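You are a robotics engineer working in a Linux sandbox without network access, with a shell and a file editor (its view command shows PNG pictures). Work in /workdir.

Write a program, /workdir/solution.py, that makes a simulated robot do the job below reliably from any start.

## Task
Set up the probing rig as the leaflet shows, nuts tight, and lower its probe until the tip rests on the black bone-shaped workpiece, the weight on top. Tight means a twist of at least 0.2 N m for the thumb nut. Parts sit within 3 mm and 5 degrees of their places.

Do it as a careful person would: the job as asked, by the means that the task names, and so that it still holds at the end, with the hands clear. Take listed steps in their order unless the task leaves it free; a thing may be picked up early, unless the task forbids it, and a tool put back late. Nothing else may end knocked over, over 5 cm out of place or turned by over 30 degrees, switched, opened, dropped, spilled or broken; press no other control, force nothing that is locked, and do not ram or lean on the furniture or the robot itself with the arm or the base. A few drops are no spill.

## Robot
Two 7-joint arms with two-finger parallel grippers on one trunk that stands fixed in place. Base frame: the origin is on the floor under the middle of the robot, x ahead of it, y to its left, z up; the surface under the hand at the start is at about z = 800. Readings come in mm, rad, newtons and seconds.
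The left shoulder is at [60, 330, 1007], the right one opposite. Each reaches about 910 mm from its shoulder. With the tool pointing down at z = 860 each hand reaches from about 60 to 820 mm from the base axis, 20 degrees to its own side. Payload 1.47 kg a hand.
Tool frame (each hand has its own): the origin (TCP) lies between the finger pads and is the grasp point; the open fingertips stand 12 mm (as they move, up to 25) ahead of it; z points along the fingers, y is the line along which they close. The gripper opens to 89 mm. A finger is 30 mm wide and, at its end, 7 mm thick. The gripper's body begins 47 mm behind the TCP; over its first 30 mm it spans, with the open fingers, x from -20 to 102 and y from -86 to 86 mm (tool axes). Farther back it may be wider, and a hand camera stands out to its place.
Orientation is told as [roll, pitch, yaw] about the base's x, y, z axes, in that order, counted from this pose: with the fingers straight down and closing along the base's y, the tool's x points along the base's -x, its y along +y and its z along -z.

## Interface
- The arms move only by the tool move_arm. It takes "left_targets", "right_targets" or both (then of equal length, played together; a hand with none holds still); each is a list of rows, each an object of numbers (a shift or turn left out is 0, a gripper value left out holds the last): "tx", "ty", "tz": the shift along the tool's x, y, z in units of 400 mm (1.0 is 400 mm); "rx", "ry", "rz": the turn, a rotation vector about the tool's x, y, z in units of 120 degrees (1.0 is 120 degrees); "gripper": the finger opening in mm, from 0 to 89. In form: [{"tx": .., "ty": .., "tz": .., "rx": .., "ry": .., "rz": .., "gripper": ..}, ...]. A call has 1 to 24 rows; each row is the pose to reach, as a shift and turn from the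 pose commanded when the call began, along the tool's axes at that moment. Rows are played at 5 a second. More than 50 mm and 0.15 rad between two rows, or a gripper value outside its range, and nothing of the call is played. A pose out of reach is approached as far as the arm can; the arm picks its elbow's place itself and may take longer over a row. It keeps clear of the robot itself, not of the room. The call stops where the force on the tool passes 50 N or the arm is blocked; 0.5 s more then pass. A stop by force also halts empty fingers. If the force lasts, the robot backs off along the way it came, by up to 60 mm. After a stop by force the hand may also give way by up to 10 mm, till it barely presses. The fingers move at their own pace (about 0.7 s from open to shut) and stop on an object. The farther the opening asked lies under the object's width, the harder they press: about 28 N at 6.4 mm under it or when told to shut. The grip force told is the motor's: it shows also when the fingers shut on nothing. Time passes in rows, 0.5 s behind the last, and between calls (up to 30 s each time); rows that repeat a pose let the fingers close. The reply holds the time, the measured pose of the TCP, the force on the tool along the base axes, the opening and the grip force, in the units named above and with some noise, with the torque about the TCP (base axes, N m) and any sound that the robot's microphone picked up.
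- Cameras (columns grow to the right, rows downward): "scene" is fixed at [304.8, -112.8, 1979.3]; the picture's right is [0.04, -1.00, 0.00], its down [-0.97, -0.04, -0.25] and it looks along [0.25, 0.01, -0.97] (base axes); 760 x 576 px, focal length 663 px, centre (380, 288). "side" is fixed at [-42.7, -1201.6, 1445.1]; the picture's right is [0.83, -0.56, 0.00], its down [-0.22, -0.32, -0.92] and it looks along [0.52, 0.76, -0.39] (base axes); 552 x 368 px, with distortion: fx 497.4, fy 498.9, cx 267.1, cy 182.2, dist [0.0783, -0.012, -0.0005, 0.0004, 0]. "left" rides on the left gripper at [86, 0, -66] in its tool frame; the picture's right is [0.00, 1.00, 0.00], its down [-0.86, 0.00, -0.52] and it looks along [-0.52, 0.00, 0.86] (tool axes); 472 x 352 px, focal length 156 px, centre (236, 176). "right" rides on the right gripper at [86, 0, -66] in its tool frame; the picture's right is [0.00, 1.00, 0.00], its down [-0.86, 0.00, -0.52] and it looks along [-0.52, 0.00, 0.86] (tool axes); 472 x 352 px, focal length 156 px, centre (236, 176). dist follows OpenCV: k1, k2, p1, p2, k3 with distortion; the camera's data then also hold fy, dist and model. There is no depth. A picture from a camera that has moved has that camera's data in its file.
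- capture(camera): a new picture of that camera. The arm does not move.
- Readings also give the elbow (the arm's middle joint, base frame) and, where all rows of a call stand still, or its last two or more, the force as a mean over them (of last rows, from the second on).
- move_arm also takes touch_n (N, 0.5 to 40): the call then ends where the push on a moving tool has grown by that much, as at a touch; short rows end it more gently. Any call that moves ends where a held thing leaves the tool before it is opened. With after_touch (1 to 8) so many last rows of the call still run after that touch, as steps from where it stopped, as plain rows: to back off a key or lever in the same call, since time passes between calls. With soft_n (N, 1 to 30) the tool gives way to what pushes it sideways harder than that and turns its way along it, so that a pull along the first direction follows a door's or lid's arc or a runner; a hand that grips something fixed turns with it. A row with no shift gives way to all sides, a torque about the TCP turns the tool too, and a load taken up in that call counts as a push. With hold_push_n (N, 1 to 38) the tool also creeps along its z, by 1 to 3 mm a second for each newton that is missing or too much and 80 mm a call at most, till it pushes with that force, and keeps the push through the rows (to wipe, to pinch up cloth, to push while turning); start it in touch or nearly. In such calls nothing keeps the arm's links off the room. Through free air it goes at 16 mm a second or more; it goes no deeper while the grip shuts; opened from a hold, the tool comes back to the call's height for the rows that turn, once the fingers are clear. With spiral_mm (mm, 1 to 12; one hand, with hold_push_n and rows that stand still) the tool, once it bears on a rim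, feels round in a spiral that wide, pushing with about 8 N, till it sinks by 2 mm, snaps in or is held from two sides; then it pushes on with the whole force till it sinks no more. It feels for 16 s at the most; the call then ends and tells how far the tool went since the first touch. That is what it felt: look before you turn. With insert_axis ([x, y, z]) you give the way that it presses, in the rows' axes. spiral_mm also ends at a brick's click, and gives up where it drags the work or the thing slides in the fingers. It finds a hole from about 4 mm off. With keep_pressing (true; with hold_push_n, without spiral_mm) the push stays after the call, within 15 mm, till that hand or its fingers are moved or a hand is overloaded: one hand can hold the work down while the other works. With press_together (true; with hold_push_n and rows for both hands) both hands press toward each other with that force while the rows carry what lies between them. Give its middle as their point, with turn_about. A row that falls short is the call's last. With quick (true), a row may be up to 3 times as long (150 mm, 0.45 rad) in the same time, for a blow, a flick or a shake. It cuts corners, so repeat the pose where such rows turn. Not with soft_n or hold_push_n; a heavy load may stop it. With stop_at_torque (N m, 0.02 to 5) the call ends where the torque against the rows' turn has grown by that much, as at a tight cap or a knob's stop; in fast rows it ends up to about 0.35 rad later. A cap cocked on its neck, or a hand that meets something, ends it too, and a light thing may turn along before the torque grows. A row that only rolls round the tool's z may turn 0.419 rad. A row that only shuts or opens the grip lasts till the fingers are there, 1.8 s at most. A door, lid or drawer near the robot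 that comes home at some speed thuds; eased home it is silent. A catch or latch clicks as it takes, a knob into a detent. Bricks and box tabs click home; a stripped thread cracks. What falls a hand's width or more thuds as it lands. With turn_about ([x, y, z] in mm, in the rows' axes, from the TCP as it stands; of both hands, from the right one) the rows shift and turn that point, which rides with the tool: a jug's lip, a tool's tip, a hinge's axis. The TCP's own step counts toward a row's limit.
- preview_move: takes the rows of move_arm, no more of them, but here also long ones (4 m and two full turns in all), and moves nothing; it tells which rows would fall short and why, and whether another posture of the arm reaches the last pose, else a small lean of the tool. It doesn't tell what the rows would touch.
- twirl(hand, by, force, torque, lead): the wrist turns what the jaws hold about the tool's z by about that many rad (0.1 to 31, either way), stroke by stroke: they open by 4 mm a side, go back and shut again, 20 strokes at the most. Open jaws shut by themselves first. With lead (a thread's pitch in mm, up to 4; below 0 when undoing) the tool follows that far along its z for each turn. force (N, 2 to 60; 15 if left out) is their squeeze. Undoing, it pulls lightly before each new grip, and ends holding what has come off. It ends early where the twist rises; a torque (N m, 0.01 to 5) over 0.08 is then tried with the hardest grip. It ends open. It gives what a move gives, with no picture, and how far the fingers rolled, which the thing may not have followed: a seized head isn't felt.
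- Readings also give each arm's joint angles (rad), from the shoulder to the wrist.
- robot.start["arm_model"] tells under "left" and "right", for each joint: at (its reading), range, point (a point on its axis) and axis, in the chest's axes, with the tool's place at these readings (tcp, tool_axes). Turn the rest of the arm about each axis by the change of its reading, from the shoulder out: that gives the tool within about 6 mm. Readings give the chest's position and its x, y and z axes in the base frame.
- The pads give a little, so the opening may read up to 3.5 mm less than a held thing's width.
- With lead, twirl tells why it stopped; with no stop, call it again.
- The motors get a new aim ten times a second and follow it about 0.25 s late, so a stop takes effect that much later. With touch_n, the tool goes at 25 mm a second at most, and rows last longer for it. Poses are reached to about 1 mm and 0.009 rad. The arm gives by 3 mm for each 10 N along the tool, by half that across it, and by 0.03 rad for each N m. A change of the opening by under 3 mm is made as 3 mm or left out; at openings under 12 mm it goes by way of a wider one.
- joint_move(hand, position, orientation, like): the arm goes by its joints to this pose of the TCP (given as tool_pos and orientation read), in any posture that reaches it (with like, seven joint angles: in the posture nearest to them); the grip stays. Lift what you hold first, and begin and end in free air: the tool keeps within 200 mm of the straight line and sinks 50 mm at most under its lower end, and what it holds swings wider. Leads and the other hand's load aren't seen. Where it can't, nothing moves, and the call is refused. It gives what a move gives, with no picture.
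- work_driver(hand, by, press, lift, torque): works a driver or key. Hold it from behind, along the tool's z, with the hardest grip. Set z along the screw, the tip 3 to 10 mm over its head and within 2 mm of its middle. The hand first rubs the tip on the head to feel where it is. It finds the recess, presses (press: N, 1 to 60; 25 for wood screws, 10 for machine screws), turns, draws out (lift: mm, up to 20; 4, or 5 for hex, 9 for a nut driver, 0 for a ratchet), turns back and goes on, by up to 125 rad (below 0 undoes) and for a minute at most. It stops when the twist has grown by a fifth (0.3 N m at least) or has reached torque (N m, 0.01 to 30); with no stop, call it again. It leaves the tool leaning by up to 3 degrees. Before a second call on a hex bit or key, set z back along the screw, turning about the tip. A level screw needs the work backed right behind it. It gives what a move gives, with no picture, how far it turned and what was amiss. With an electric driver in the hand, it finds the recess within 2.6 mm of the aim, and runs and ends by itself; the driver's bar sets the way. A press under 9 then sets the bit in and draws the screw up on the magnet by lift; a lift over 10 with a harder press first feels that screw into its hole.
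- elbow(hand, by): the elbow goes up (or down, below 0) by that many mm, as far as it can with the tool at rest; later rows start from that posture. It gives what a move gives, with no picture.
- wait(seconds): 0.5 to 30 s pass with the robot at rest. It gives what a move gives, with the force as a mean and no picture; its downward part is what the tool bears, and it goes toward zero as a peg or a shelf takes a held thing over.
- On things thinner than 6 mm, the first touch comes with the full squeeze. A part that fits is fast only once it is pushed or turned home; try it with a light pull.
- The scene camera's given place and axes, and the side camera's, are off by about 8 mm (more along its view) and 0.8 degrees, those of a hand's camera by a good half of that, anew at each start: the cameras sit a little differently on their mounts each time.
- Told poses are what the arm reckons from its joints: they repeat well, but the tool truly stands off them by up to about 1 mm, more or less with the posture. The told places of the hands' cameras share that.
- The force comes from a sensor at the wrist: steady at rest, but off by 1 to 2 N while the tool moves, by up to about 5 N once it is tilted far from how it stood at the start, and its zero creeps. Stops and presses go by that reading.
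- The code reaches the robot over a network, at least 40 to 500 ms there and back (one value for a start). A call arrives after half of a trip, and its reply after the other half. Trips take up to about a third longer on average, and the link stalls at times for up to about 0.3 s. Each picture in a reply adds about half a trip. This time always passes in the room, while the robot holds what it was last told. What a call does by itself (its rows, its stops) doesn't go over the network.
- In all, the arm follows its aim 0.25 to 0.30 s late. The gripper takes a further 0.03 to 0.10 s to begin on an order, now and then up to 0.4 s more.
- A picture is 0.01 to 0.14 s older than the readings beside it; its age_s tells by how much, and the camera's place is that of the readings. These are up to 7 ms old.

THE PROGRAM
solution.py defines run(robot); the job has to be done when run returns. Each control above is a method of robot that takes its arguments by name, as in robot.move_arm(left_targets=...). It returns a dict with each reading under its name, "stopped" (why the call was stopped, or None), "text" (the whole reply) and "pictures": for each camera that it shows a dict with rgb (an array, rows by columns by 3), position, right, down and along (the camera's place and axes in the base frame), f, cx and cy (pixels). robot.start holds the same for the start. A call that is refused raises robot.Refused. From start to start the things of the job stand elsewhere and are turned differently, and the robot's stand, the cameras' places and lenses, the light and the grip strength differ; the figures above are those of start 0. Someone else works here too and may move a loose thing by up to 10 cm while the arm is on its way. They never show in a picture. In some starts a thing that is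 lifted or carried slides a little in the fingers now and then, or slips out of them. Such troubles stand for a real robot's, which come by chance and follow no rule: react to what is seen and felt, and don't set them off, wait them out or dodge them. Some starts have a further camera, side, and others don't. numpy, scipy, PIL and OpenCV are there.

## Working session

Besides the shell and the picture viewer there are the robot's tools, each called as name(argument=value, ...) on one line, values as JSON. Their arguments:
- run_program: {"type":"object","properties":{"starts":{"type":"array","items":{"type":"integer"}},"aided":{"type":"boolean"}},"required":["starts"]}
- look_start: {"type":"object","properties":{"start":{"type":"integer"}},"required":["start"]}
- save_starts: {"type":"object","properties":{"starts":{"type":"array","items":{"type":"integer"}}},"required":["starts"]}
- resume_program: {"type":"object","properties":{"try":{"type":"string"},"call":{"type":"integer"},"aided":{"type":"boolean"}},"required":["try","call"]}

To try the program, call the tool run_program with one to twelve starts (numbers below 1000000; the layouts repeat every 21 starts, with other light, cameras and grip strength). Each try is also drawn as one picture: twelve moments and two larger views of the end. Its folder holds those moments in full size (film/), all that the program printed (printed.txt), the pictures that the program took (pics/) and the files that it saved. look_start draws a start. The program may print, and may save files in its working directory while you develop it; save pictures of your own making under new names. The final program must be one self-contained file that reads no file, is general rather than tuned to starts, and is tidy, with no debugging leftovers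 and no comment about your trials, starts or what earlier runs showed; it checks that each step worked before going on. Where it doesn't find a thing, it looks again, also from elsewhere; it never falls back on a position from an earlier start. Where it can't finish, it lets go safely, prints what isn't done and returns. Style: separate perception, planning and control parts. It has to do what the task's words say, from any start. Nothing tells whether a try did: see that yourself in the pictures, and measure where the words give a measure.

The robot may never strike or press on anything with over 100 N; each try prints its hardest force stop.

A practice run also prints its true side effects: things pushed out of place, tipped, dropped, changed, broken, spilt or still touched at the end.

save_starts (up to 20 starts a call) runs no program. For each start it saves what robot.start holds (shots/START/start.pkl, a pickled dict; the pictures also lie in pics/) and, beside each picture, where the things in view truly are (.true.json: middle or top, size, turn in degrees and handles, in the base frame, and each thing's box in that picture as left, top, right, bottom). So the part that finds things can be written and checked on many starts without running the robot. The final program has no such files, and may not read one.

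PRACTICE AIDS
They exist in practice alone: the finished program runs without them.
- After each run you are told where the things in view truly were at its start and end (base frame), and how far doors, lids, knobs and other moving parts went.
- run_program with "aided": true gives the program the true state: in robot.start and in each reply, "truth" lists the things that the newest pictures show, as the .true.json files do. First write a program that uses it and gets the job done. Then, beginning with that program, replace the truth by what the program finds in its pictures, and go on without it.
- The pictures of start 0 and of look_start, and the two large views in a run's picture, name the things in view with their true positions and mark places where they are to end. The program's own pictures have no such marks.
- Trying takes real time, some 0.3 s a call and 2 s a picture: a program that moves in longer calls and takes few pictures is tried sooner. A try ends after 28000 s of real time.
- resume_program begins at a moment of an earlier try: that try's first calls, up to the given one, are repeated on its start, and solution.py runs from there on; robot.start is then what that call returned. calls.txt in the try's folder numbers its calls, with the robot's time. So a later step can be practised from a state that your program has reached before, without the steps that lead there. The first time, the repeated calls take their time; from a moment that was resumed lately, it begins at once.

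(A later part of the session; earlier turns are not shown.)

```bash
cd /workdir; sed -n 1,300p src/d_planning.py
```

```text
# ======================================================================================================================
# Planning
# ======================================================================================================================

# A price, then the room beside and under the fingers, then the room beside and under the rest of the hand.
CLEARANCES = ((3.0, 1.5, 1.2, 6.0, 4.0), (1.0, 3.0, 1.2, 9.0, 7.0), (0.4, 4.5, 1.2, 13.5, 11.0), (0.2, 6.0, 1.2, 19.5, 16.0),
              (0.0, 6.0, 3.0, 19.5, 16.0))
PICK_GAP, RELEASE_GAP = 12.0, 9.0
RESTING_PLACE = np.array([300.0, 480.0, 1080.0])
SCREWING_REACH, LONGEST_DRAG, WIDE_OPEN = 688.0, 46.0, 88.0

# Small turns about the tool's x and y, with a price, by which the hand may stand askew where nothing better is in reach.
SQUARE = [(0.0, 0.0, 0.0)]
PICK_SKEWS = SQUARE + [(side * angle, 0.0, 0.7 + 8.0 * angle) for side in (-1, 1) for angle in (0.05, 0.1, 0.2, 0.4, 0.6)]
NUT_SKEWS = SQUARE + [(*(angle * way), 90.0 * angle) for angle in (0.025, 0.05) for way in circle(1.0, count=8)]


class Arm:
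    """The kinematics of one arm, worked out for many postures at once."""

    def __init__(self, start, hand):
        model = start["arm_model"][hand]
        chest = pose(start["chest position"], rotation_from_axes(start["chest axes"]))
        self.zero = np.array(model["at"])
        self.low, self.high = np.transpose(model["range"]) + [[0.06], [-0.06]]
        self.low[3] = 0.55
        self.points, self.axes = apply(chest, model["point"]), unit(np.array(model["axis"]) @ chest[:3, :3].T)
        self.tool = chest @ pose(model["tcp"], rotation_from_axes(model["tool_axes"]))
        self.shoulder = self.points[0]
        self.roll_sense = np.sign(self.axes[6] @ self.tool[:3, 2])
        self.rest = pose(RESTING_PLACE * [1.0, np.sign(self.shoulder[1]), 1.0], tool_rotation(0.0))
        self.pillars = np.array([self.shoulder, chest[:3, 3], self.shoulder, self.rest[:3, 3]])
        self.pillars[2:, 1] *= -1.0
        self.crosses = np.cross(np.eye(3), self.axes[:, None])

    def forward(self, joints):
        """The tool's poses, and a point on each joint's axis with that axis."""
        change = (joints - self.zero)[..., None, None]
        spins = np.eye(3) + np.sin(change) * self.crosses + (1 - np.cos(change)) * (self.crosses @ self.crosses)
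        rotation, shift, points, axes = np.tile(np.eye(3), (len(joints), 1, 1)), 0.0, [], []
        for k in range(7):
            points.append(rotation @ self.points[k] + shift)
            axes.append(rotation @ self.axes[k])
            rotation = rotation @ spins[:, k]
            shift = points[k] - rotation @ self.points[k]
        return pose(shift, rotation) @ self.tool, np.stack(points, 1), np.stack(axes, 1)

    def solve(self, tools, near=None):
        """Postures for the tool poses, and how awkward each is (infinite where there is none)."""
        joints = self._guess(tools) if near is None else np.tile(near, (len(tools), 1)) if near.ndim == 1 else near
        steps = 24 if near is None else 12
        for step in range(steps + 1):
            reached, points, axes = self.forward(joints)
            error = np.c_[(tools[:, :3, 3] - reached[:, :3, 3]) / 300,
                          np.cross(reached[:, :3, :3], tools[:, :3, :3], axis=1).sum(2) / 2]
            if step == steps:
                break
            effect = np.concatenate([np.cross(axes, reached[:, None, :3, 3] - points) / 300, axes], 2)
            effect[:, 2] *= 0.5
            pull = -joints * [0, 0, 1.0, 0, 0.05, 0, 0] * (near is None and step < steps - 8)
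            wanted = error - np.einsum("nji,nj->ni", effect, pull)
            damping = np.eye(6) * (2e-4 + 0.02 * np.sum(error ** 2, 1))[:, None, None]
            change = pull + (effect @ np.linalg.solve(np.swapaxes(effect, 1, 2) @ effect + damping, wanted[..., None]))[..., 0]
            change[:, 2] *= 0.5
            joints = joints + change * np.minimum(1.0, 0.5 / (np.abs(change).max(1, keepdims=True) + 1e-9))
            if near is None:
                joints[:, 6] = (joints[:, 6] + np.pi) % (2 * np.pi) - np.pi
            joints[:, :6] = np.clip(joints[:, :6], self.low[:6], self.high[:6])
        size = np.abs(joints)
        awkward = (5.0 * np.maximum(1.05 - joints[:, 3], 0.0) + 5.0 * np.maximum(joints[:, 3] - 2.75, 0.0)
                   + 0.12 * size[:, 6] + 3.0 * np.maximum(size[:, 6] - 2.5, 0.0) + 0.5 * size[:, 2]
                   + 0.4 * size[:, 4] * np.exp(-joints[:, 5] ** 2) + 3.0 * np.maximum(size[:, 4] - 2.2, 0.0))
        parallel = np.sum(reached[:, :3, :3] * tools[:, :3, :3], (1, 2)) > 2.9
        exact = parallel & (np.linalg.norm(error, axis=1) < 3e-3) & (size[:, 6] < self.high[6])
        return joints, np.where(exact & self._clear_of_robot(points), awkward, np.inf)

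    def _clear_of_robot(self, points):
        """Whether forearm and wrist keep away from the arm's foot, the trunk, and the other arm's foot and hand."""
        spine = np.stack([points[:, 3], (points[:, 3] + points[:, 5]) / 2, points[:, 5], points[:, 6]], 1)
        room = apart(spine[:, :, None], self.pillars) - [170.0, 150.0, 220.0, 220.0]
        room[..., 0] += np.maximum(spine[..., 2] - self.shoulder[2] - 60.0, 0.0) * 2.0
        return room.min((1, 2)) > 0.0

    def _guess(self, tools):
        outward = tools[:, :3, 3] - 200.0 * tools[:, :3, 2] - self.shoulder
        joints = np.tile([0.0, 0.2, 0.0, 1.8, 0.0, 1.0, 0.0], (len(tools), 1))
        joints[:, 0] = np.sign(self.axes[0, 2]) * np.arctan2(outward[:, 1], outward[:, 0])
        reached = self.forward(joints)[0]
        rest = np.swapaxes(swing(reached[:, :3, 2], tools[:, :3, 2]) @ reached[:, :3, :3], 1, 2) @ tools[:, :3, :3]
        joints[:, 6] = self.roll_sense * heading(rest)
        return joints

    def forearm(self, joints):
        """Points under the wrist and the forearm."""
        points = self.forward(joints)[1]
        spine = points[:, 5:6] + np.array([0.0, 0.15, 0.3, 0.5])[:, None] * (points[:, 3:4] - points[:, 5:6])
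        rim = np.vstack([at_height(circle(60.0, count=8), -45.0), [[0.0, 0.0, -70.0]]])
        return (spine[:, :, None] + rim).reshape(len(joints), -1, 3)


@functools.cache
def hand_skin(opening):
    """Points on the fingers and on the rest of the hand, in the tool's frame."""
    return np.float32(box_skin(finger_boxes(opening), 6.5)), np.float32(box_skin(housing_boxes(opening), 13.0))


@functools.cache
def hand_corners(width, gap):
    """The outermost corners of fingers that hold something this wide, and of the hand when they are opened from it."""
    boxes = finger_boxes(width)[::3] + housing_boxes(width + gap)[:6]
    return np.float32(np.vstack([lattice(x, y, z[1:]) for x, y, z in boxes]))


def crowding(terrain, tools, opening):
    """A cost for how near the hand comes to things at each pose; infinite where it would touch."""
    fingers, housing = hand_skin(round(opening))
    cost, left = np.full(len(tools), np.inf), np.arange(len(tools))
    tools = np.float32(tools)
    left = left[terrain.headroom(apply(tools, np.vstack([fingers[::9], housing[::9]])), 1.5) > 0.0]
    fingers, housing = apply(tools[left], fingers), apply(tools[left], housing)
    clear = np.arange(len(left))
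    for price, finger_margin, finger_room, housing_margin, housing_room in CLEARANCES:
        clear = clear[terrain.headroom(fingers[clear], finger_margin) > finger_room]
        clear = clear[terrain.headroom(housing[clear], housing_margin) > housing_room]
        cost[left[clear]] = price
    return cost


def travel_room(terrain, tools, opening, load=(), margin=19.5):
    """How far the hand and its load stay above the things round them."""
    points = np.vstack([*(skin[::2] for skin in hand_skin(round(opening))), np.reshape(load, (-1, 3))])
    return terrain.headroom(apply(tools, points), margin)


def plan_route(arm, terrain, start, goal, opening, load=()):
    """Postures to pass through, the last being the goal, so that straight moves of the joints stay clear, or None."""
    def clear(route, margin, wanted):
        path = np.vstack([np.linspace(a, b, int(np.abs(b - a).max() / 0.02) + 2)
                          for a, b in itertools.pairwise([start] + route)])
        tools = arm.forward(path)[0]
        room = np.minimum(travel_room(terrain, tools, opening, load, margin), terrain.headroom(arm.forearm(path), margin))
        from_ends = np.minimum(*(np.linalg.norm(tools[:, :3, 3] - tools[k, :3, 3], axis=1) for k in (0, -1)))
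        return np.all(room > np.minimum(min(room[0], room[-1], 12.0) - 4.0 + 0.2 * from_ends, wanted))

    @functools.cache
    def lifted(end, height):
        joints = (start, goal)[end]
        tool = arm.forward(joints[None])[0]
        inward = unit((arm.shoulder - tool[0, :3, 3]) * [1, 1, 0])
        postures, costs = arm.solve(shifted(tool, height * UP + np.outer([0.0, 0.4, 0.8, 1.3], height * inward)), joints)
        return [postures[np.argmax(costs < 3.0)]] if height and np.any(costs < 3.0) else []

    folded = [np.r_[joints[0], -0.4, 0.0, 1.75, joints[4:]] for joints in (start, goal)]
    heights = sorted(itertools.product((0.0, 50.0, 100.0, 170.0, 250.0), repeat=2), key=sum)
    rooms = (19.5, 35.0), (19.5, 15.0), (12.0, 15.0), (7.5, 10.0)
    for room, middle, (leave, arrive) in itertools.product(rooms, ([], folded), heights):
        route = lifted(0, leave) + middle + lifted(1, arrive) + [goal]
        if clear(route, *room):
            return route
    return None


def plan_view(arm, terrain, target, facing, distance, lean, opening, load=()):
    """A tool pose and posture from which the hand's camera sees the target well, or None."""
    options = lattice(np.radians([0, -20, 20, -45, 45, -75, 75, -110, 110]), np.radians([0, 12, 24, 36, -10]),
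                      [0.0, 30.0, 60.0, 100.0, 150.0])
    rotations = tool_rotation(facing + options[:, 0], lean + options[:, 1])
    offsets = CAMERA_PLACE + np.outer(distance + options[:, 2], [-0.34, 0.0, 0.94])
    tools = pose(target - np.einsum("nij,nj->ni", rotations, offsets), rotations)
    free = np.flatnonzero(travel_room(terrain, tools, opening, load) > 15.0)
    if not len(free):
        return None
    joints, costs = arm.solve(tools[free])
    costs = 0.5 * costs + np.abs(options[free]) @ [1.0, 1.5, 0.015]
    costs[terrain.headroom(arm.forearm(joints), 19.5) < 20.0] = np.inf
    best = np.argmin(costs)
    return (tools[free[best]], joints[best]) if np.isfinite(costs[best]) else None


def plan_perch(arm, terrain, tool, joints, least, opening, load=()):
    """The lowest pose and posture, at least so far over a tool pose, that the arm can travel to and from."""
    options = lattice(least + np.arange(0.0, 160.0, 12.0), [0.0, 6.0, 14.0, 28.0, 50.0])
    inward = unit((arm.shoulder - tool[:3, 3]) * [1, 1, 0])
    tools = shifted(tool, np.outer(options[:, 0], UP) + np.outer(options[:, 1], inward))
    postures, costs = arm.solve(tools, joints)
    costs = 0.3 * costs + options @ [0.02, 0.1]
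    costs[travel_room(terrain, tools, opening, load) < 12.0] = np.inf
    if not np.isfinite(costs.min()):
        raise Setback("there is no room for the hand over the place")
    return tools[costs.argmin()], postures[costs.argmin()]


class Grasps:
    """The ways to hold a shape: tool poses in its frame, with pinch points, widths and costs."""

    def __init__(self, shape):
        self.shape = shape
        rows = []
        for grip in shape.grips:
            facings = [grip.angle] if shape.round else [grip.angle, grip.angle + np.pi]
            leans = np.radians(np.arange(-175.0, 181.0, 5.0))
            for lean in leans[np.abs(leans) <= grip.most_lean]:
                for tool, height, cost in self._pad_places(grip, lean):
                    rows += [(pose([*grip.place, 0.0], about("z", facing)) @ tool, [*grip.place, height], grip.width,
                              grip.price + cost) for facing in facings]
        self.tools, self.pinches, self.widths, self.costs = (np.array(column) for column in zip(*rows))
        self.axial = (self.tools[:, 2, 2] < -0.999) & (apart(self.tools[:, :3, 3], np.zeros(3)) < 0.5)

    def _pad_places(self, grip, lean):
        """Places of the pads on the grip's line, each with the height of the contact and a cost for a weak hold."""
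        tip, rotation = finger_reach(grip.width), tool_rotation(0.0, lean)
        side = 1.0 if lean >= 0.0 else -1.0
        corners = np.array([[-15.0, 0.0, tip], [15.0, 0.0, tip]]) @ rotation.T
        line = at_height(np.zeros((1, 2)), 0.0) + np.outer(np.arange(grip.low + 0.5, grip.high), UP)
        centred = np.max(side * (corners[:, 0] - (tip - 9.0) * rotation[0, 2]))
        reaches = [centred] + [reach for reach in {4.4, min(9.0, grip.width / 2 - 1.6), grip.width / 2 - 1.6}
                               if self.shape.round and reach < centred - 1.0]
        step = 2.0 if grip.high - grip.low < 30.0 else 3.0
        lowest = 1.7 if abs(lean) < np.pi / 2 else self.shape.height - 1.7 - np.ptp(corners[:, 2])
        for reach in reaches:
            for level in np.arange(grip.low - 30.0 + (lowest - grip.low) % step, grip.high, step):
                tool = pose([side * (reach - np.max(side * corners[:, 0])), 0.0, level - corners[:, 2].min()], rotation)
                x, _, z = apply(inverse(tool), line).T
                inset = np.clip(np.minimum(15.0 - np.abs(x), np.minimum(tip - z, z - tip + 26.0)), 0.0, 5.0)
                if inset.sum() > (7.0 if abs(lean) > 1.9 else 11.0) and apply(inverse(tool), self.shape.skin)[:, 2].min() > -38.0:
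                    height = inset @ line[:, 2] / inset.sum()
                    lever = np.linalg.norm(np.r_[grip.place, height] - self.shape.anchor)
                    yield tool, height, (20.0 + 0.4 * lever) / inset.sum() + 0.03 * abs(reach - centred)


grasps_of = functools.cache(Grasps)


def same_poses(shape, frame):
    """The poses in which a shape takes up the same room."""
    if not shape.round:
        return frame @ pose(np.zeros(3), about("z", [0.0, np.pi][:1 + shape.reversible]))
    across = unit(np.cross(UP, frame[:3, 2]) + [0.0, 1e-4, 0.0])
    across = unit(across - (across @ frame[:3, 2]) * frame[:3, 2])
    frame = pose(frame[:3, 3], np.stack([np.cross(across, frame[:3, 2]), across, frame[:3, 2]], 1))
    if abs(frame[2, 2]) > 0.9:
        rolls = np.arange(0.0, 360.0, 15.0)
    else:
        rolls = np.add.outer([0.0, 180.0], [0.0, -5.0, 5.0, -15.0, 15.0, -30.0, 30.0]).ravel()
    poses = frame @ pose(np.zeros(3), about("z", np.radians(rolls)))
    if shape.reversible and frame[2, 2] < 0.9:
        poses = np.vstack([poses, poses @ pose(shape.height * UP, about("x", np.pi))])
    return poses


@dataclass
class Stance:
    """How the hand stands at a part: the part's pose, the tool's pose and the arm's posture."""

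    part: np.ndarray
    tool: np.ndarray
    joints: np.ndarray


class Station:
    """A place where a part rests or is to go, with the cost of each grasp there for each arm.

    `depth` is how far the part has to go straight up to be free, and `gap` how much wider than the part the fingers
    open. Grasps that are not along the part's axis cost `off_axis` more, and so do tool poses near `shunned` ones."""

    def __init__(self, shape, frame, arms, terrain, depth, gap, skews=SQUARE, off_axis=0.0, shunned=()):
        self.frame, self.arms, self.terrain, self.depth, self.gap = frame, arms, terrain, depth, gap
        self.grasps = grasps = grasps_of(shape)
        skews, self.parts = np.array(skews), same_poses(shape, frame)
        pinches = np.einsum("gij,gj->gi", inverse(grasps.tools)[:, :3], np.c_[grasps.pinches, np.ones(len(grasps.costs))])
        spins = turn(np.c_[skews[:, :2], np.zeros(len(skews))])
        self.holds = np.float32(grasps.tools[:, None] @ pose(pinches[:, None] - np.einsum("sij,gj->gsi", spins, pinches), spins))
        self.prices = np.float32(np.stack([self._first_sift(np.float32(part) @ self.holds, shunned) + skews[:, 2]
                                           for part in self.parts], 1))
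        self.prices[~grasps.axial] += off_axis
        self.floor = self.prices.min((1, 2))
        self.costs = np.full((len(arms), len(grasps.costs)), np.nan)
        self.stances = {}

    def _first_sift(self, tools, shunned):
        """A price for the hand's lean, or infinity where one of its outermost corners would plainly hit something."""
        leans = np.arccos(np.clip(-tools[..., 2, 2], -1.0, 1.0))
        camera_low = np.maximum(-tools[..., 2, 0], 0.0)
        prices = 0.8 * leans + 1.5 * camera_low ** 2 + 2.5 * np.maximum(leans - 0.9, 0.0) * (self.grasps.shape is PROBE)
        prices[(leans > 1.7) | (camera_low > 0.8)] = np.inf
        for width in np.unique(self.grasps.widths):
            chosen = np.isfinite(prices) & (self.grasps.widths == width)[:, None]
            corners = apply(tools[chosen], hand_corners(width, self.gap))
            prices[chosen] += np.where(self.terrain.headroom(corners, 1.5) > 1.2, 0.0, np.inf)
        for tool in shunned:
            prices += 1.5 * ((np.linalg.norm(tools[..., :3, 3] - tool[:3, 3], axis=-1) < 15.0)
                             & (np.sum(tools[..., :3, :3] * tool[:3, :3], (-1, -2)) > 2.8))
        return prices

    def rate(self, grasps):
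        """The costs of these grasps here, for each arm."""
        fresh = grasps[np.isnan(self.costs[0, grasps])]
        self.costs[:, fresh] = np.inf
        rows, parts, skews = np.nonzero(np.isfinite(self.prices[fresh]))
        rows = fresh[rows]
```

```bash
cd /workdir; sed -n 301,600p src/d_planning.py
```

```text
        tools, prices = self.parts[parts] @ self.holds[rows, skews], self.prices[rows, parts, skews]
        for width in np.unique(self.grasps.widths[rows]):
            same = self.grasps.widths[rows] == width
            prices[same] += np.maximum(*(crowding(self.terrain, tools[same], width + gap) for gap in (0.0, self.gap)))
        for number, arm in enumerate(self.arms):
            wrists = tools[:, :3, 3] - 247.0 * tools[:, :3, 2]
            near = np.flatnonzero(np.isfinite(prices) & (np.linalg.norm(wrists - arm.shoulder, axis=1) < 730.0))
            if not len(near):
                continue
            joints, awkward = arm.solve(tools[near])
            awkward = np.maximum(awkward, arm.solve(raised(tools[near], max(self.depth + 8.0, 30.0)), joints)[1])
            awkward[self.terrain.headroom(arm.forearm(joints), 19.5) < 10.0] = np.inf
            for k, posture, cost in zip(near, joints, prices[near] + 0.5 * awkward):
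                if cost < self.costs[number, rows[k]]:
                    self.costs[number, rows[k]] = cost
                    self.stances[number, rows[k]] = Stance(self.parts[parts[k]], tools[k].copy(), posture.copy())
        return self.costs[:, grasps]


@dataclass
class Move:
    """One arm takes a part from one station to another in one grasp."""

    cost: float
    arm: int
    grasp: int
    source: Station
    target: Station

    @property
    def pick(self):
        return self.source.stances[self.arm, self.grasp]

    @property
    def place(self):
        return self.target.stances[self.arm, self.grasp]

    @property
    def width(self):
        return self.source.grasps.widths[self.grasp]

    @property
    def hold(self):
        """The part's pose in the tool's frame."""
        return inverse(self.source.grasps.tools[self.grasp])

    def placing(self, frame, hold):
        """The tool's pose that sets the part, held as it now is, in a new frame of the target."""
        askew = self.hold @ inverse(self.place.part) @ self.place.tool
        return frame @ inverse(self.target.frame) @ self.place.part @ inverse(hold) @ askew


def plan_move(source, target, limit=np.inf):
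    """The cheapest move between two stations that costs less than `limit`, or None."""
    grasps = source.grasps
    floor = grasps.costs + source.floor + target.floor
    order = np.argsort(floor)
    best = None
    for batch in np.array_split(order, len(order) // 24 + 1):
        batch = batch[floor[batch] + 0.3 < limit]
        if not len(batch):
            break
        batch = batch[np.isfinite(source.rate(batch).min(0))]
        costs = grasps.costs[batch] + source.rate(batch) + target.rate(batch)
        if len(batch) and costs.min() < limit:
            arm, k = np.unravel_index(costs.argmin(), costs.shape)
            limit = costs.min()
            best = Move(limit, int(arm), int(batch[k]), source, target)
    return best


def free_spots(bench, terrain, arms, near, size, count=3):
    """Roomy spots on the table, within easy reach and not far from a point."""
    points = apply(bench, lattice(np.arange(-290.0, 100.0, 15.0), np.arange(-510.0, 560.0, 15.0), [0.0]))
    rooms = np.zeros(len(points))
    for radius in np.arange(12.0, 200.0, 12.0):
        rings = points[:, None] + at_height(circle(radius, count=int(radius / 2) + 6), 0.0)
        rooms[(rooms == radius - 12.0) & (terrain.height(rings, 7.5).max(1) <= TABLE_LEVEL + 0.5)] = radius
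    arm = min(arms, key=lambda one: np.linalg.norm(one.shoulder - near))
    reach = np.linalg.norm((points - arm.shoulder)[:, :2], axis=1)
    costs = np.abs(reach - 420.0) / 100 + np.linalg.norm(points - near, axis=1) / 250 - np.minimum(rooms, size + 100.0) / 35
    costs[(rooms < size + 15.0) | (reach < 230.0)] = np.inf
    spots = []
    while len(spots) < count and np.isfinite(costs.min()):
        spots.append(points[costs.argmin()])
        costs[np.linalg.norm(points - spots[-1], axis=1) < 110.0] = np.inf
    return spots


def rest_stations(shape, spots, arms, terrain, lying):
    """Stations where a part can be stood or laid on the table."""
    if shape.round:
        count = 6 if shape.reversible else 12
        rotations = about("z", np.arange(count) * np.pi / 6) @ about("y", np.pi / 2) if lying else np.eye(3)[None]
    else:
        rotations = about("z", np.arange(4 if shape.reversible else 8) * np.pi / 4)
    if not spots or (lying and shape not in (DOWEL, COLUMN, BALL, BUSH, NUT, PROBE)) or (shape is PROBE and not lying):
        return []
    return [Station(shape, frame, arms, terrain, 0.0, RELEASE_GAP) for frame in resting_poses(shape, np.array(spots), rotations)]


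def plan_transfer(source, goal, rests):
    """The first move on the cheapest way to the goal: straight there, or by way of one or two rests on the table.

    `rests(lying)` gives the stations at which the part can be stood or laid down."""
    rest_price, dear = 3.0, 14.0
    best = plan_move(source, goal, dear)
    limit = best.cost if best else 3 * dear
    onward = {}
    for lying in (False, True):
        if limit < (rest_price + 2.5) * (1 + lying) and not (lying and not onward):
            break
        standing = dict(onward)
        for rest in rests(lying):
            first = plan_move(source, rest, min(dear, limit - rest_price - 1.0))
            if lying and first is None:
                continue
            ways = [(goal, 0.0)] + [(station, cost + rest_price) for station, cost in standing.items()]
            onward[rest] = np.inf
            for station, cost in ways:
                move = plan_move(rest, station, min(dear, onward[rest] - cost, limit - cost - rest_price))
                onward[rest] = move.cost + cost if move else onward[rest]
            if first and first.cost + rest_price + onward[rest] < limit:
                best, limit = first, first.cost + rest_price + onward[rest]
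    return best


def dab_targets(tool, load):
    """Tool poses round the likeliest one, from which a held part's foot may find its opening.

    A long part's foot is most likely off because it has swung between the pads, so the tool swings to make up for it."""
    if load.shape is not PROBE:
        return shifted(np.tile(tool, (17, 1, 1)), at_height(np.vstack([[0, 0], circle(1.3, count=6), circle(2.6, count=10)]), 0))
    offsets = np.array([(4.0 * along + 2.0 * (across % 2), 3.3 * across) for along in range(-3, 4) for across in (0, -1, 1)])
    offsets = offsets[np.argsort(np.linalg.norm(offsets / [5.0, 2.0], axis=1))]
    twists = np.outer(offsets[:, 1], np.r_[tool[:3, 1], 0, 0, 0]) + np.outer(offsets[:, 0], np.r_[0, 0, 0, tool[:3, 1]]) / PROBE.anchor[2]
    return twisted(tool, twists, apply(tool, load.centre))


def righting(shape, leaning, upright, closing):
    """The motion that takes a leaning part upright once pads have squared it along their `closing` direction."""
    head, axis = apply(leaning, shape.anchor), leaning[:3, 2]
    shift = (apply(upright, shape.anchor) - head) * [1.0, 1.0, 0.0]
    shift, axis = (vector - (vector @ closing) * closing for vector in (shift, axis))
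    return twisted(np.eye(4), np.r_[shift, turn_vector(swing(unit(axis), UP))], head)


class Planner:
    """Chooses which part to take next, with which arm and how."""

    def __init__(self, world, arms):
        self.world, self.arms, self.shunned = world, arms, []

    def next_move(self, step):
        """A part and a move that bring the step nearer, and whether the move ends in the step's place."""
        world = self.world
        in_the_way = world.in_the_way(step)
        for other in in_the_way:
            if other.shape is not step.shape and (move := self._aside(other)):
                return other, move, False
        parts = sorted(world.at_hand(step.shape),
                       key=lambda part: (part not in in_the_way, abs(part.pose[2, 2]) < 0.95, -part.support))
        for part in parts:
            if not world.lying_over(part) and (way := self._towards(step, part, world.terrain(part))):
                return part, *way
        for other in (other for part in parts for other in world.lying_over(part)):
            if move := self._aside(other):
                return other, move, False
        for part, other in itertools.product(parts, world.loose):
            nearness = min(apart(other.centre, point) for point in (part.centre, world.goal(step)[:3, 3]))
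            if (other is not part and nearness < part.shape.size + other.shape.size + 90.0
                    and self._towards(step, part, world.terrain(part, other)) and (move := self._aside(other))):
                return other, move, False
        raise Setback(f"there is no way to take the {step.shape.name}", parts[0].centre)

    def cut_short(self, move):
        """The move changed so that the held part goes to a rest on the table, or else back to where it came from."""
        shape = move.source.grasps.shape
        rests = self._rests(Part(shape, move.source.frame), self.world.terrain())
        for lying in (False, True):
            costs = {rest: rest.rate(np.array([move.grasp]))[move.arm, 0] for rest in rests(lying)}
            if costs and np.isfinite(min(costs.values())):
                return Move(move.cost, move.arm, move.grasp, move.source, min(costs, key=costs.get))
        return Move(move.cost, move.arm, move.grasp, move.source, move.source)

    def on_the_spot(self, step):
        """A move that tells how to hold a step's part where it is mounted; a nut has to be held along its axis."""
        gap, skews, off_axis = (RELEASE_GAP, NUT_SKEWS, np.inf) if step.thread else (3 * RELEASE_GAP, SQUARE, 0.0)
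        seat = Station(step.shape, self.world.goal(step), self.arms, self.world.terrain(step), 0.0, gap, skews, off_axis,
                       self.shunned)
        if (move := plan_move(seat, seat)) is None:
            raise Setback(f"there is no way to take the {step.shape.name} in its place")
        return move

    def clearing(self, part):
        """A move that sets a part aside."""
        if (move := self._aside(part)) is None:
            raise Setback(f"there is no way to set the {part.shape.name} aside", part.centre)
        return move

    def drawing_near(self, allowance):
        """How to drag the base by a stud that is too far off for its nut to be turned, or None.

        Gives the arm's number, its stance with one open finger behind the stud, and the pull."""
        world, terrain = self.world, self.world.terrain()
        ways = [(number, foot, (arm.shoulder - foot) * [1.0, 1.0, 0.0])
                for foot in (world.goal(stud)[:3, 3] for stud in STUDS) for number, arm in enumerate(self.arms)]
        number, foot, way = max((min(pair, key=lambda one: np.linalg.norm(one[2])) for pair in (ways[:2], ways[2:])),
                                key=lambda one: np.linalg.norm(one[2]))
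        excess = np.linalg.norm(way) - SCREWING_REACH
        if excess < 0.0 or allowance < 8.0:
            return None
        turns, sides, skews, heights = lattice(np.arange(-0.75, 0.8, 0.15), [-1.0, 1.0], [0.0, 0.06, 0.12, 0.2],
                                               np.arange(62.0, 104.0, 8.0)).T
        directions = about("z", turns) @ unit(way)
        lengths = np.minimum((excess + 14.0) / np.cos(turns), allowance)
        rotations = (turn(np.cross(directions, UP) * -skews[:, None])
                     @ tool_rotation(np.arctan2(directions[:, 1], directions[:, 0]) + sides * np.pi / 2))
        slack = 7.0 + skews * (STUD_HEIGHT - heights)
        tools = pose(foot + np.outer(heights, UP) + directions * (WIDE_OPEN / 2 - STUD.radius - slack)[:, None], rotations)
        joints, awkward = self.arms[number].solve(tools)
        costs = (crowding(terrain, tools, WIDE_OPEN) + 0.3 * awkward + 3.0 * skews + 0.04 * heights + np.abs(turns)
                 + 0.3 * np.maximum(excess - lengths * np.cos(turns), 0.0))
        costs += self.arms[number].solve(raised(tools, STUD_HEIGHT + 25.0 - heights), joints)[1] * 0.3
        rims = apply(world.base, at_height(walk(BASE_OUTLINE, 5.0)[0], 0.0)) + (directions * lengths[:, None])[:, None]
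        for price, parts in ((0.5, [plate for plate in world.plates() if plate.shape is not BASE]), (0.15, world.loose)):
            beside = Terrain(0.0, [piece for part in parts for piece in part.pieces()])
            costs += price * np.sum(beside.height(rims, 3.0) > 0.0, 1)
        best = np.argmin(costs)
        if not np.isfinite(costs[best]):
            return None
        return number, Stance(world.base, tools[best], joints[best]), directions[best] * (lengths + slack)[best]

    def _towards(self, step, part, terrain):
        goal, rests = self._goal(step, terrain), self._rests(part, terrain)
        for source in self._sources(part, terrain):
            if move := plan_transfer(source, goal, rests):
                return move, move.target is goal
        return None

    def _aside(self, part):
        terrain = self.world.terrain(part)
        rests = self._rests(part, terrain)
        for source, lying in itertools.product(self._sources(part, terrain), (False, True)):
            if moves := [move for rest in rests(lying) if (move := plan_move(source, rest))]:
                return min(moves, key=lambda move: move.cost)
        return None

    def _sources(self, part, terrain):
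        depth = max(0.0, -terrain.headroom(part.skin, 9.0))
        for skews in (SQUARE, PICK_SKEWS):
            yield Station(part.shape, part.pose, self.arms, terrain, depth, PICK_GAP, skews, shunned=self.shunned)

    def _goal(self, step, terrain):
        return Station(step.shape, self.world.goal(step), self.arms, terrain, step.stroke, RELEASE_GAP,
                       off_axis=1.0 * (step.thread > 0.0), shunned=self.shunned)

    def _rests(self, part, terrain):
        spots = functools.cache(lambda: free_spots(self.world.bench, terrain, self.arms, part.centre, part.shape.size))
        return functools.cache(lambda lying: rest_stations(part.shape, spots(), self.arms, terrain, lying))
```

```bash
cd /workdir; cat src/e_control.py
```

```text
# ======================================================================================================================
# Control
# ======================================================================================================================

ROLL_RANGE, NUT_OPENING = 2.6, 38.0
SIDEWAYS_GIVE = 0.15


class Hand:
    """One arm with its gripper and camera; `load` is the part that it holds, told in the tool's frame."""

    def __init__(self, robot, name):
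        self.robot, self.name, self.reply = robot, name, robot.start
        self.arm = Arm(robot.start, name)
        self.aim = self.tool
        self.mount = inverse(self.tool) @ told_camera(robot.start["pictures"][name])
        self.seat = np.eye(4)
        self.load, self.load_width = None, 0.0

    def read(self, quantity):
        return np.array(self.reply[f"{self.name}_{quantity}"], float)

    @property
    def tool(self):
        return pose(self.read("tool_pos"), rotation_from_reading(self.read("orientation")))

    @property
    def joints(self):
        return self.read("joint angles")

    @property
    def rolled(self):
        """How far the wrist has turned the tool about its z from the middle of its range."""
        return self.arm.roll_sense * self.joints[6]

    @property
    def opening(self):
        return float(self.read("width"))

    @property
    def load_skin(self):
        return self.load.skin[::3] if self.load else ()

    def height_over(self, frame):
        return self.tool[2, 3] - frame[2, 3]

    def call(self, control, aim, **arguments):
        """Makes a call, keeping track of the commanded pose and the load; tells why the call stopped early, if it did."""
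        self.reply = getattr(self.robot, control)(**arguments)
        stopped = self.reply["stopped"]
        distance, angle = gap(aim, self.tool)
        self.aim = self.tool if stopped or distance > 2.5 or angle > 0.025 else aim
        if self.load and (self.opening < self.load_width - 5.0 or "left the tool" in str(stopped)):
            load, self.load = self.load, None
            self.wait(1.5)
            if self.opening > 3.0:
                self.load, self.load_width = load, self.opening
            raise Setback(f"the {load.shape.name} slipped", apply(self.tool, load.centre))
        return stopped

    def play(self, poses, opening=None, **options):
        rows = []
        for step in inverse(self.aim) @ np.array(poses):
            values = np.r_[step[:3, 3] / 400.0, turn_vector(step[:3, :3]) / np.radians(120.0)]
            rows.append(dict(zip(("tx", "ty", "tz", "rx", "ry", "rz"), values.tolist())))
            if opening is not None:
                rows[-1]["gripper"] = float(np.clip(opening, 0.0, 89.0))
        return self.call("move_arm", poses[-1], **{f"{self.name}_targets": rows}, **options)

    def wait(self, seconds=0.5):
        self.call("wait", self.aim, seconds=seconds)

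    def grip(self, opening):
        self.play([self.aim] * 2, opening)

    def line(self, target, step=25.0, **options):
        """Moves straight to a pose, in rows of about `step` mm."""
        distance, angle = gap(self.aim, target)
        count = int(np.clip(np.ceil(max(distance / step, angle / 0.1)), 1, 24))
        return self.play(between(self.aim, target, np.arange(1, count + 1) / count), **options)

    def feel(self, target, force=4.0, step=2.0):
        """Moves straight to a pose until something resists; tells whether something did."""
        legs = int(gap(self.aim, target)[0] // (24 * step)) + 1
        return any(self.line(leg, step, touch_n=force) for leg in between(self.aim, target, np.arange(1, legs + 1) / legs))

    def glide(self, target, force=8.0):
        """Moves straight to a pose through what should be free air."""
        if self.feel(target, force, 5.0):
            raise Setback("the hand met something on its way")

    def roll(self, angle, shift=np.zeros(3), step=0.3, **options):
        """Turns about the tool's own axis, with a small shift on the way."""
        count = int(max(abs(angle) / step, np.linalg.norm(shift) / 2.0)) + 1
        shares = np.arange(1, count + 1) / count
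        return self.play(shifted(self.aim @ pose(np.zeros(3), about("z", shares * angle)), np.outer(shares, shift)), **options)

    def swing(self, joints, tool=None):
        """Goes by the joints to a posture, in as many legs as the arm takes."""
        tool = self.arm.forward(joints[None])[0][0] if tool is None else tool
        change = np.abs(joints - self.joints).max()
        if change < 2.0:
            try:
                if self.call("joint_move", tool, hand=self.name, position=tool[:3, 3].tolist(),
                             orientation=reading_from_rotation(tool[:3, :3]).tolist(), like=joints.tolist()):
                    raise Setback("the arm was stopped on its way", self.tool[:3, 3])
                return
            except self.robot.Refused:
                if change < 0.4:
                    raise
        self.swing((self.joints + joints) / 2)
        if np.abs(joints - self.joints).max() > 0.9 * change:
            raise Setback("the arm did not take the posture that it was to")
        self.swing(joints, tool)

    def try_travel(self, terrain, tool, joints):
        """Goes through free air to a pose in the given posture; tells whether there was a way."""
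        route = plan_route(self.arm, terrain, self.joints, joints, self.opening, self.load_skin)
        for posture in route or ():
            self.swing(posture, tool if posture is joints else None)
        return route is not None

    def travel(self, terrain, tool, joints):
        if not self.try_travel(terrain, tool, joints):
            raise Setback("there is no clear way for the arm")

    def hover(self, terrain, stance, height):
        """Travels to a place at least so far over a stance."""
        self.travel(terrain, *plan_perch(self.arm, terrain, stance.tool, stance.joints, height, self.opening, self.load_skin))

    def rise(self, terrain, height=0.0):
        """Goes up by at least `height` and until the arm is free to travel, straight for as long as it can."""
        start = self.aim
        perch = plan_perch(self.arm, terrain, start, self.joints, height, self.opening, self.load_skin)[0]
        ladder = raised(start, np.linspace(0.0, perch[2, 3] - start[2, 3], 9))
        reached = np.sum(np.cumprod(np.isfinite(self.arm.solve(ladder[1:], self.joints)[1])))
        for target in (ladder[reached], perch):
            if gap(self.aim, target)[0] > 3.0:
                self.glide(target, 12.0)

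    def park(self, terrain):
        if gap(self.tool, self.arm.rest)[0] > 20.0:
            self.travel(terrain, self.arm.rest, self.arm.solve(self.arm.rest[None])[0][0])

    def look(self):
        self.wait()
        picture = self.robot.capture(camera=self.name)["pictures"][self.name]
        return View(picture, self.tool @ self.mount, self.seat, self.tool, self.opening)

    def look_from(self, terrain, target, vantages):
        """Views of a point from each (turn from straight ahead, distance, lean) that the arm can get to."""
        views = []
        for turned, distance, lean in vantages:
            facing = np.arctan2(*(target - self.arm.shoulder)[1::-1]) + turned
            vantage = plan_view(self.arm, terrain, target, facing, distance, lean, self.opening, self.load_skin)
            if vantage is not None and self.try_travel(terrain, *vantage):
                views.append(self.look())
        return views

    def lift_to_clear(self, tool, top):
        """How far over this pose the tool has to be for the fingers to pass over the height `top`."""
        return max(0.0, top + 6.0 - apply(tool, hand_skin(round(self.opening))[0])[:, 2].min())

    def take(self, load, width):
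        """Shuts the fingers on a part that is this wide between them; tells whether they hold it."""
        self.grip(0.0)
        if width - 5.0 < self.opening < width + 3.0:
            self.load, self.load_width = load, self.opening
        return self.load is not None

    def loosen(self):
        """Opens fingers that are shut on anything but a load."""
        if not self.load and (self.read("grasp_force") > 4.0 or self.opening < 3.0):
            self.grip(self.opening + 2.5 + RELEASE_GAP)

    def let_go(self):
        """Opens the fingers and takes them up past the part that they held."""
        top = apply(self.tool, self.load.skin)[:, 2].max()
        self.load = None
        self.grip(self.opening + 2.5 + RELEASE_GAP)
        self.glide(raised(self.aim, self.lift_to_clear(self.tool, top)))

    def set_down(self):
        """Lowers the load onto whatever is under it, and lets it go."""
        lowest = apply(self.tool, self.load.skin)[:, 2].min()
        self.feel(raised(self.aim, min(-3.0, TABLE_LEVEL - lowest - 10.0)), 2.5, 1.5)
        self.let_go()

    def slide_home(self, target, stroke):
        """Lowers the load until it bottoms, feeling round for the opening where it lands on a rim."""
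        for _ in range(3):
            self.feel(raised(self.aim, target[2, 3] - 3.5 - self.aim[2, 3]))
            before = self.height_over(target)
            if before < 2.5:
                return
            self.play([self.aim] * 2, hold_push_n=10.0, spiral_mm=4.0, insert_axis=(target[:3, :3].T @ -UP).tolist())
            self.line(raised(self.aim, 4.0))
            self.aim = self.tool
            self.feel(raised(self.aim, -6.0))
            if before - self.height_over(target) < 1.5:
                break
        if self.height_over(target) > min(stroke - 3.0, 10.0):
            raise Setback(f"the {self.load.shape.name} did not go home")

    def dab(self, target, stroke):
        """Lowers the load towards a pose; tells whether it went into its opening, and lifts it off the rim if not."""
        self.feel(raised(target, stroke + 4.0))
        if self.feel(raised(target, min(stroke - 6.0, 12.0)), 3.0) and self.height_over(target) > stroke - 10.0:
            self.line(raised(self.aim, 4.0))
            return False
        return True

    def dab_home(self, targets, stroke):
        """Lowers the load gently until it bottoms, at the first of the targets where it finds its opening."""
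        target = next((target for target in targets if self.dab(target, stroke)), None)
        if target is None:
            raise Setback(f"the {self.load.shape.name} did not find its opening")
        for force in (1.5, 3.0, 5.0):
            if self.height_over(target) > 2.5:
                self.feel(raised(target, -9.0), force, 0.9)
        if self.height_over(target) > 12.5:
            raise Setback(f"the {self.load.shape.name} did not go home")

    def true_up(self, lift, correction):
        """Lifts the part between the fingers a little, moves it by `correction` and sets it down again."""
        opening, start = self.opening, self.aim
        self.grip(0.0)
        self.feel(raised(start, lift), 8.0)
        self.line(raised(correction @ start, lift), 2.0)
        self.feel(raised(self.aim, -lift - 4.0), 1.0, 0.8)
        self.grip(self.opening + 4.0)
        self.grip(opening)

    def drag(self, pull):
        """Pulls something heavy along the table, as far as it comes without force, and eases off again."""
        start, way, length = self.tool[:3, 3], unit(pull), np.linalg.norm(pull)
        for _ in range(int(length / 6.0) + 6):
            left = length - (self.tool[:3, 3] - start) @ way
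            if left < 1.5 or abs(self.read("contact_force") @ way) > 40.0:
                break
            self.line(shifted(self.aim, min(left, 6.0) * way), 2.0)
        self.line(shifted(self.aim, -22.0 * way), 6.0)
        self.aim = self.tool

    def screw(self, angle):
        """Turns a gripped nut along its thread; tells whether it came to a stop."""
        return self.roll(angle, -angle / (2 * np.pi) * THREAD_PITCH * UP, stop_at_torque=0.12)

    def run_down(self, seat, thread):
        """Turns the nut between the open fingers down to its seat, stroke by stroke; `seat` is the tool's place there."""
        sink = ROLL_RANGE / np.pi * THREAD_PITCH
        for _ in range(int(thread / sink) + 3):
            self.roll(-ROLL_RANGE - self.rolled, seat + sink * UP - self.aim[:3, 3], 0.38)
            self.grip(0.0)
            if abs(self.opening - 2 * NUT.radius) > 5.0:
                raise Setback("the fingers did not close on the nut")
            stopped = self.screw(2 * ROLL_RANGE)
            self.grip(NUT_OPENING)
            if stopped:
                return

    def wring(self, top):
        """Presses the shut fingertips on a nut's top and turns, which gives more twist than their grip on its rim does.

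        `top` is the tool's place when they touch the seated nut. Gives the twist that the nut bore."""
        self.roll(-self.rolled, step=0.38)
        self.glide(pose(top + 10.0 * UP, self.aim[:3, :3]))
        self.wait()
        idle_force, idle_torque = self.read("contact_force"), self.read("wrist_torque")
        if not self.feel(raised(self.aim, -14.0)) or self.tool[2, 3] - top[2] > 3.0:
            raise Setback("the nut is not on its seat")
        self.play([self.aim] * 10, hold_push_n=38.0)
        twist = 0.0
        for _ in range(5):
            pushed = (self.read("contact_force") - idle_force) * [1.0, 1.0, 0.0]
            self.roll(0.12, SIDEWAYS_GIVE * pushed, 0.07, hold_push_n=38.0)
            twist = max(twist, (idle_torque - self.read("wrist_torque")) @ self.tool[:3, 2])
        for _ in range(5):
            if self.tool[2, 3] < top[2] + 8.0:
                self.line(raised(self.aim, 15.0), 5.0)
        return twist
```

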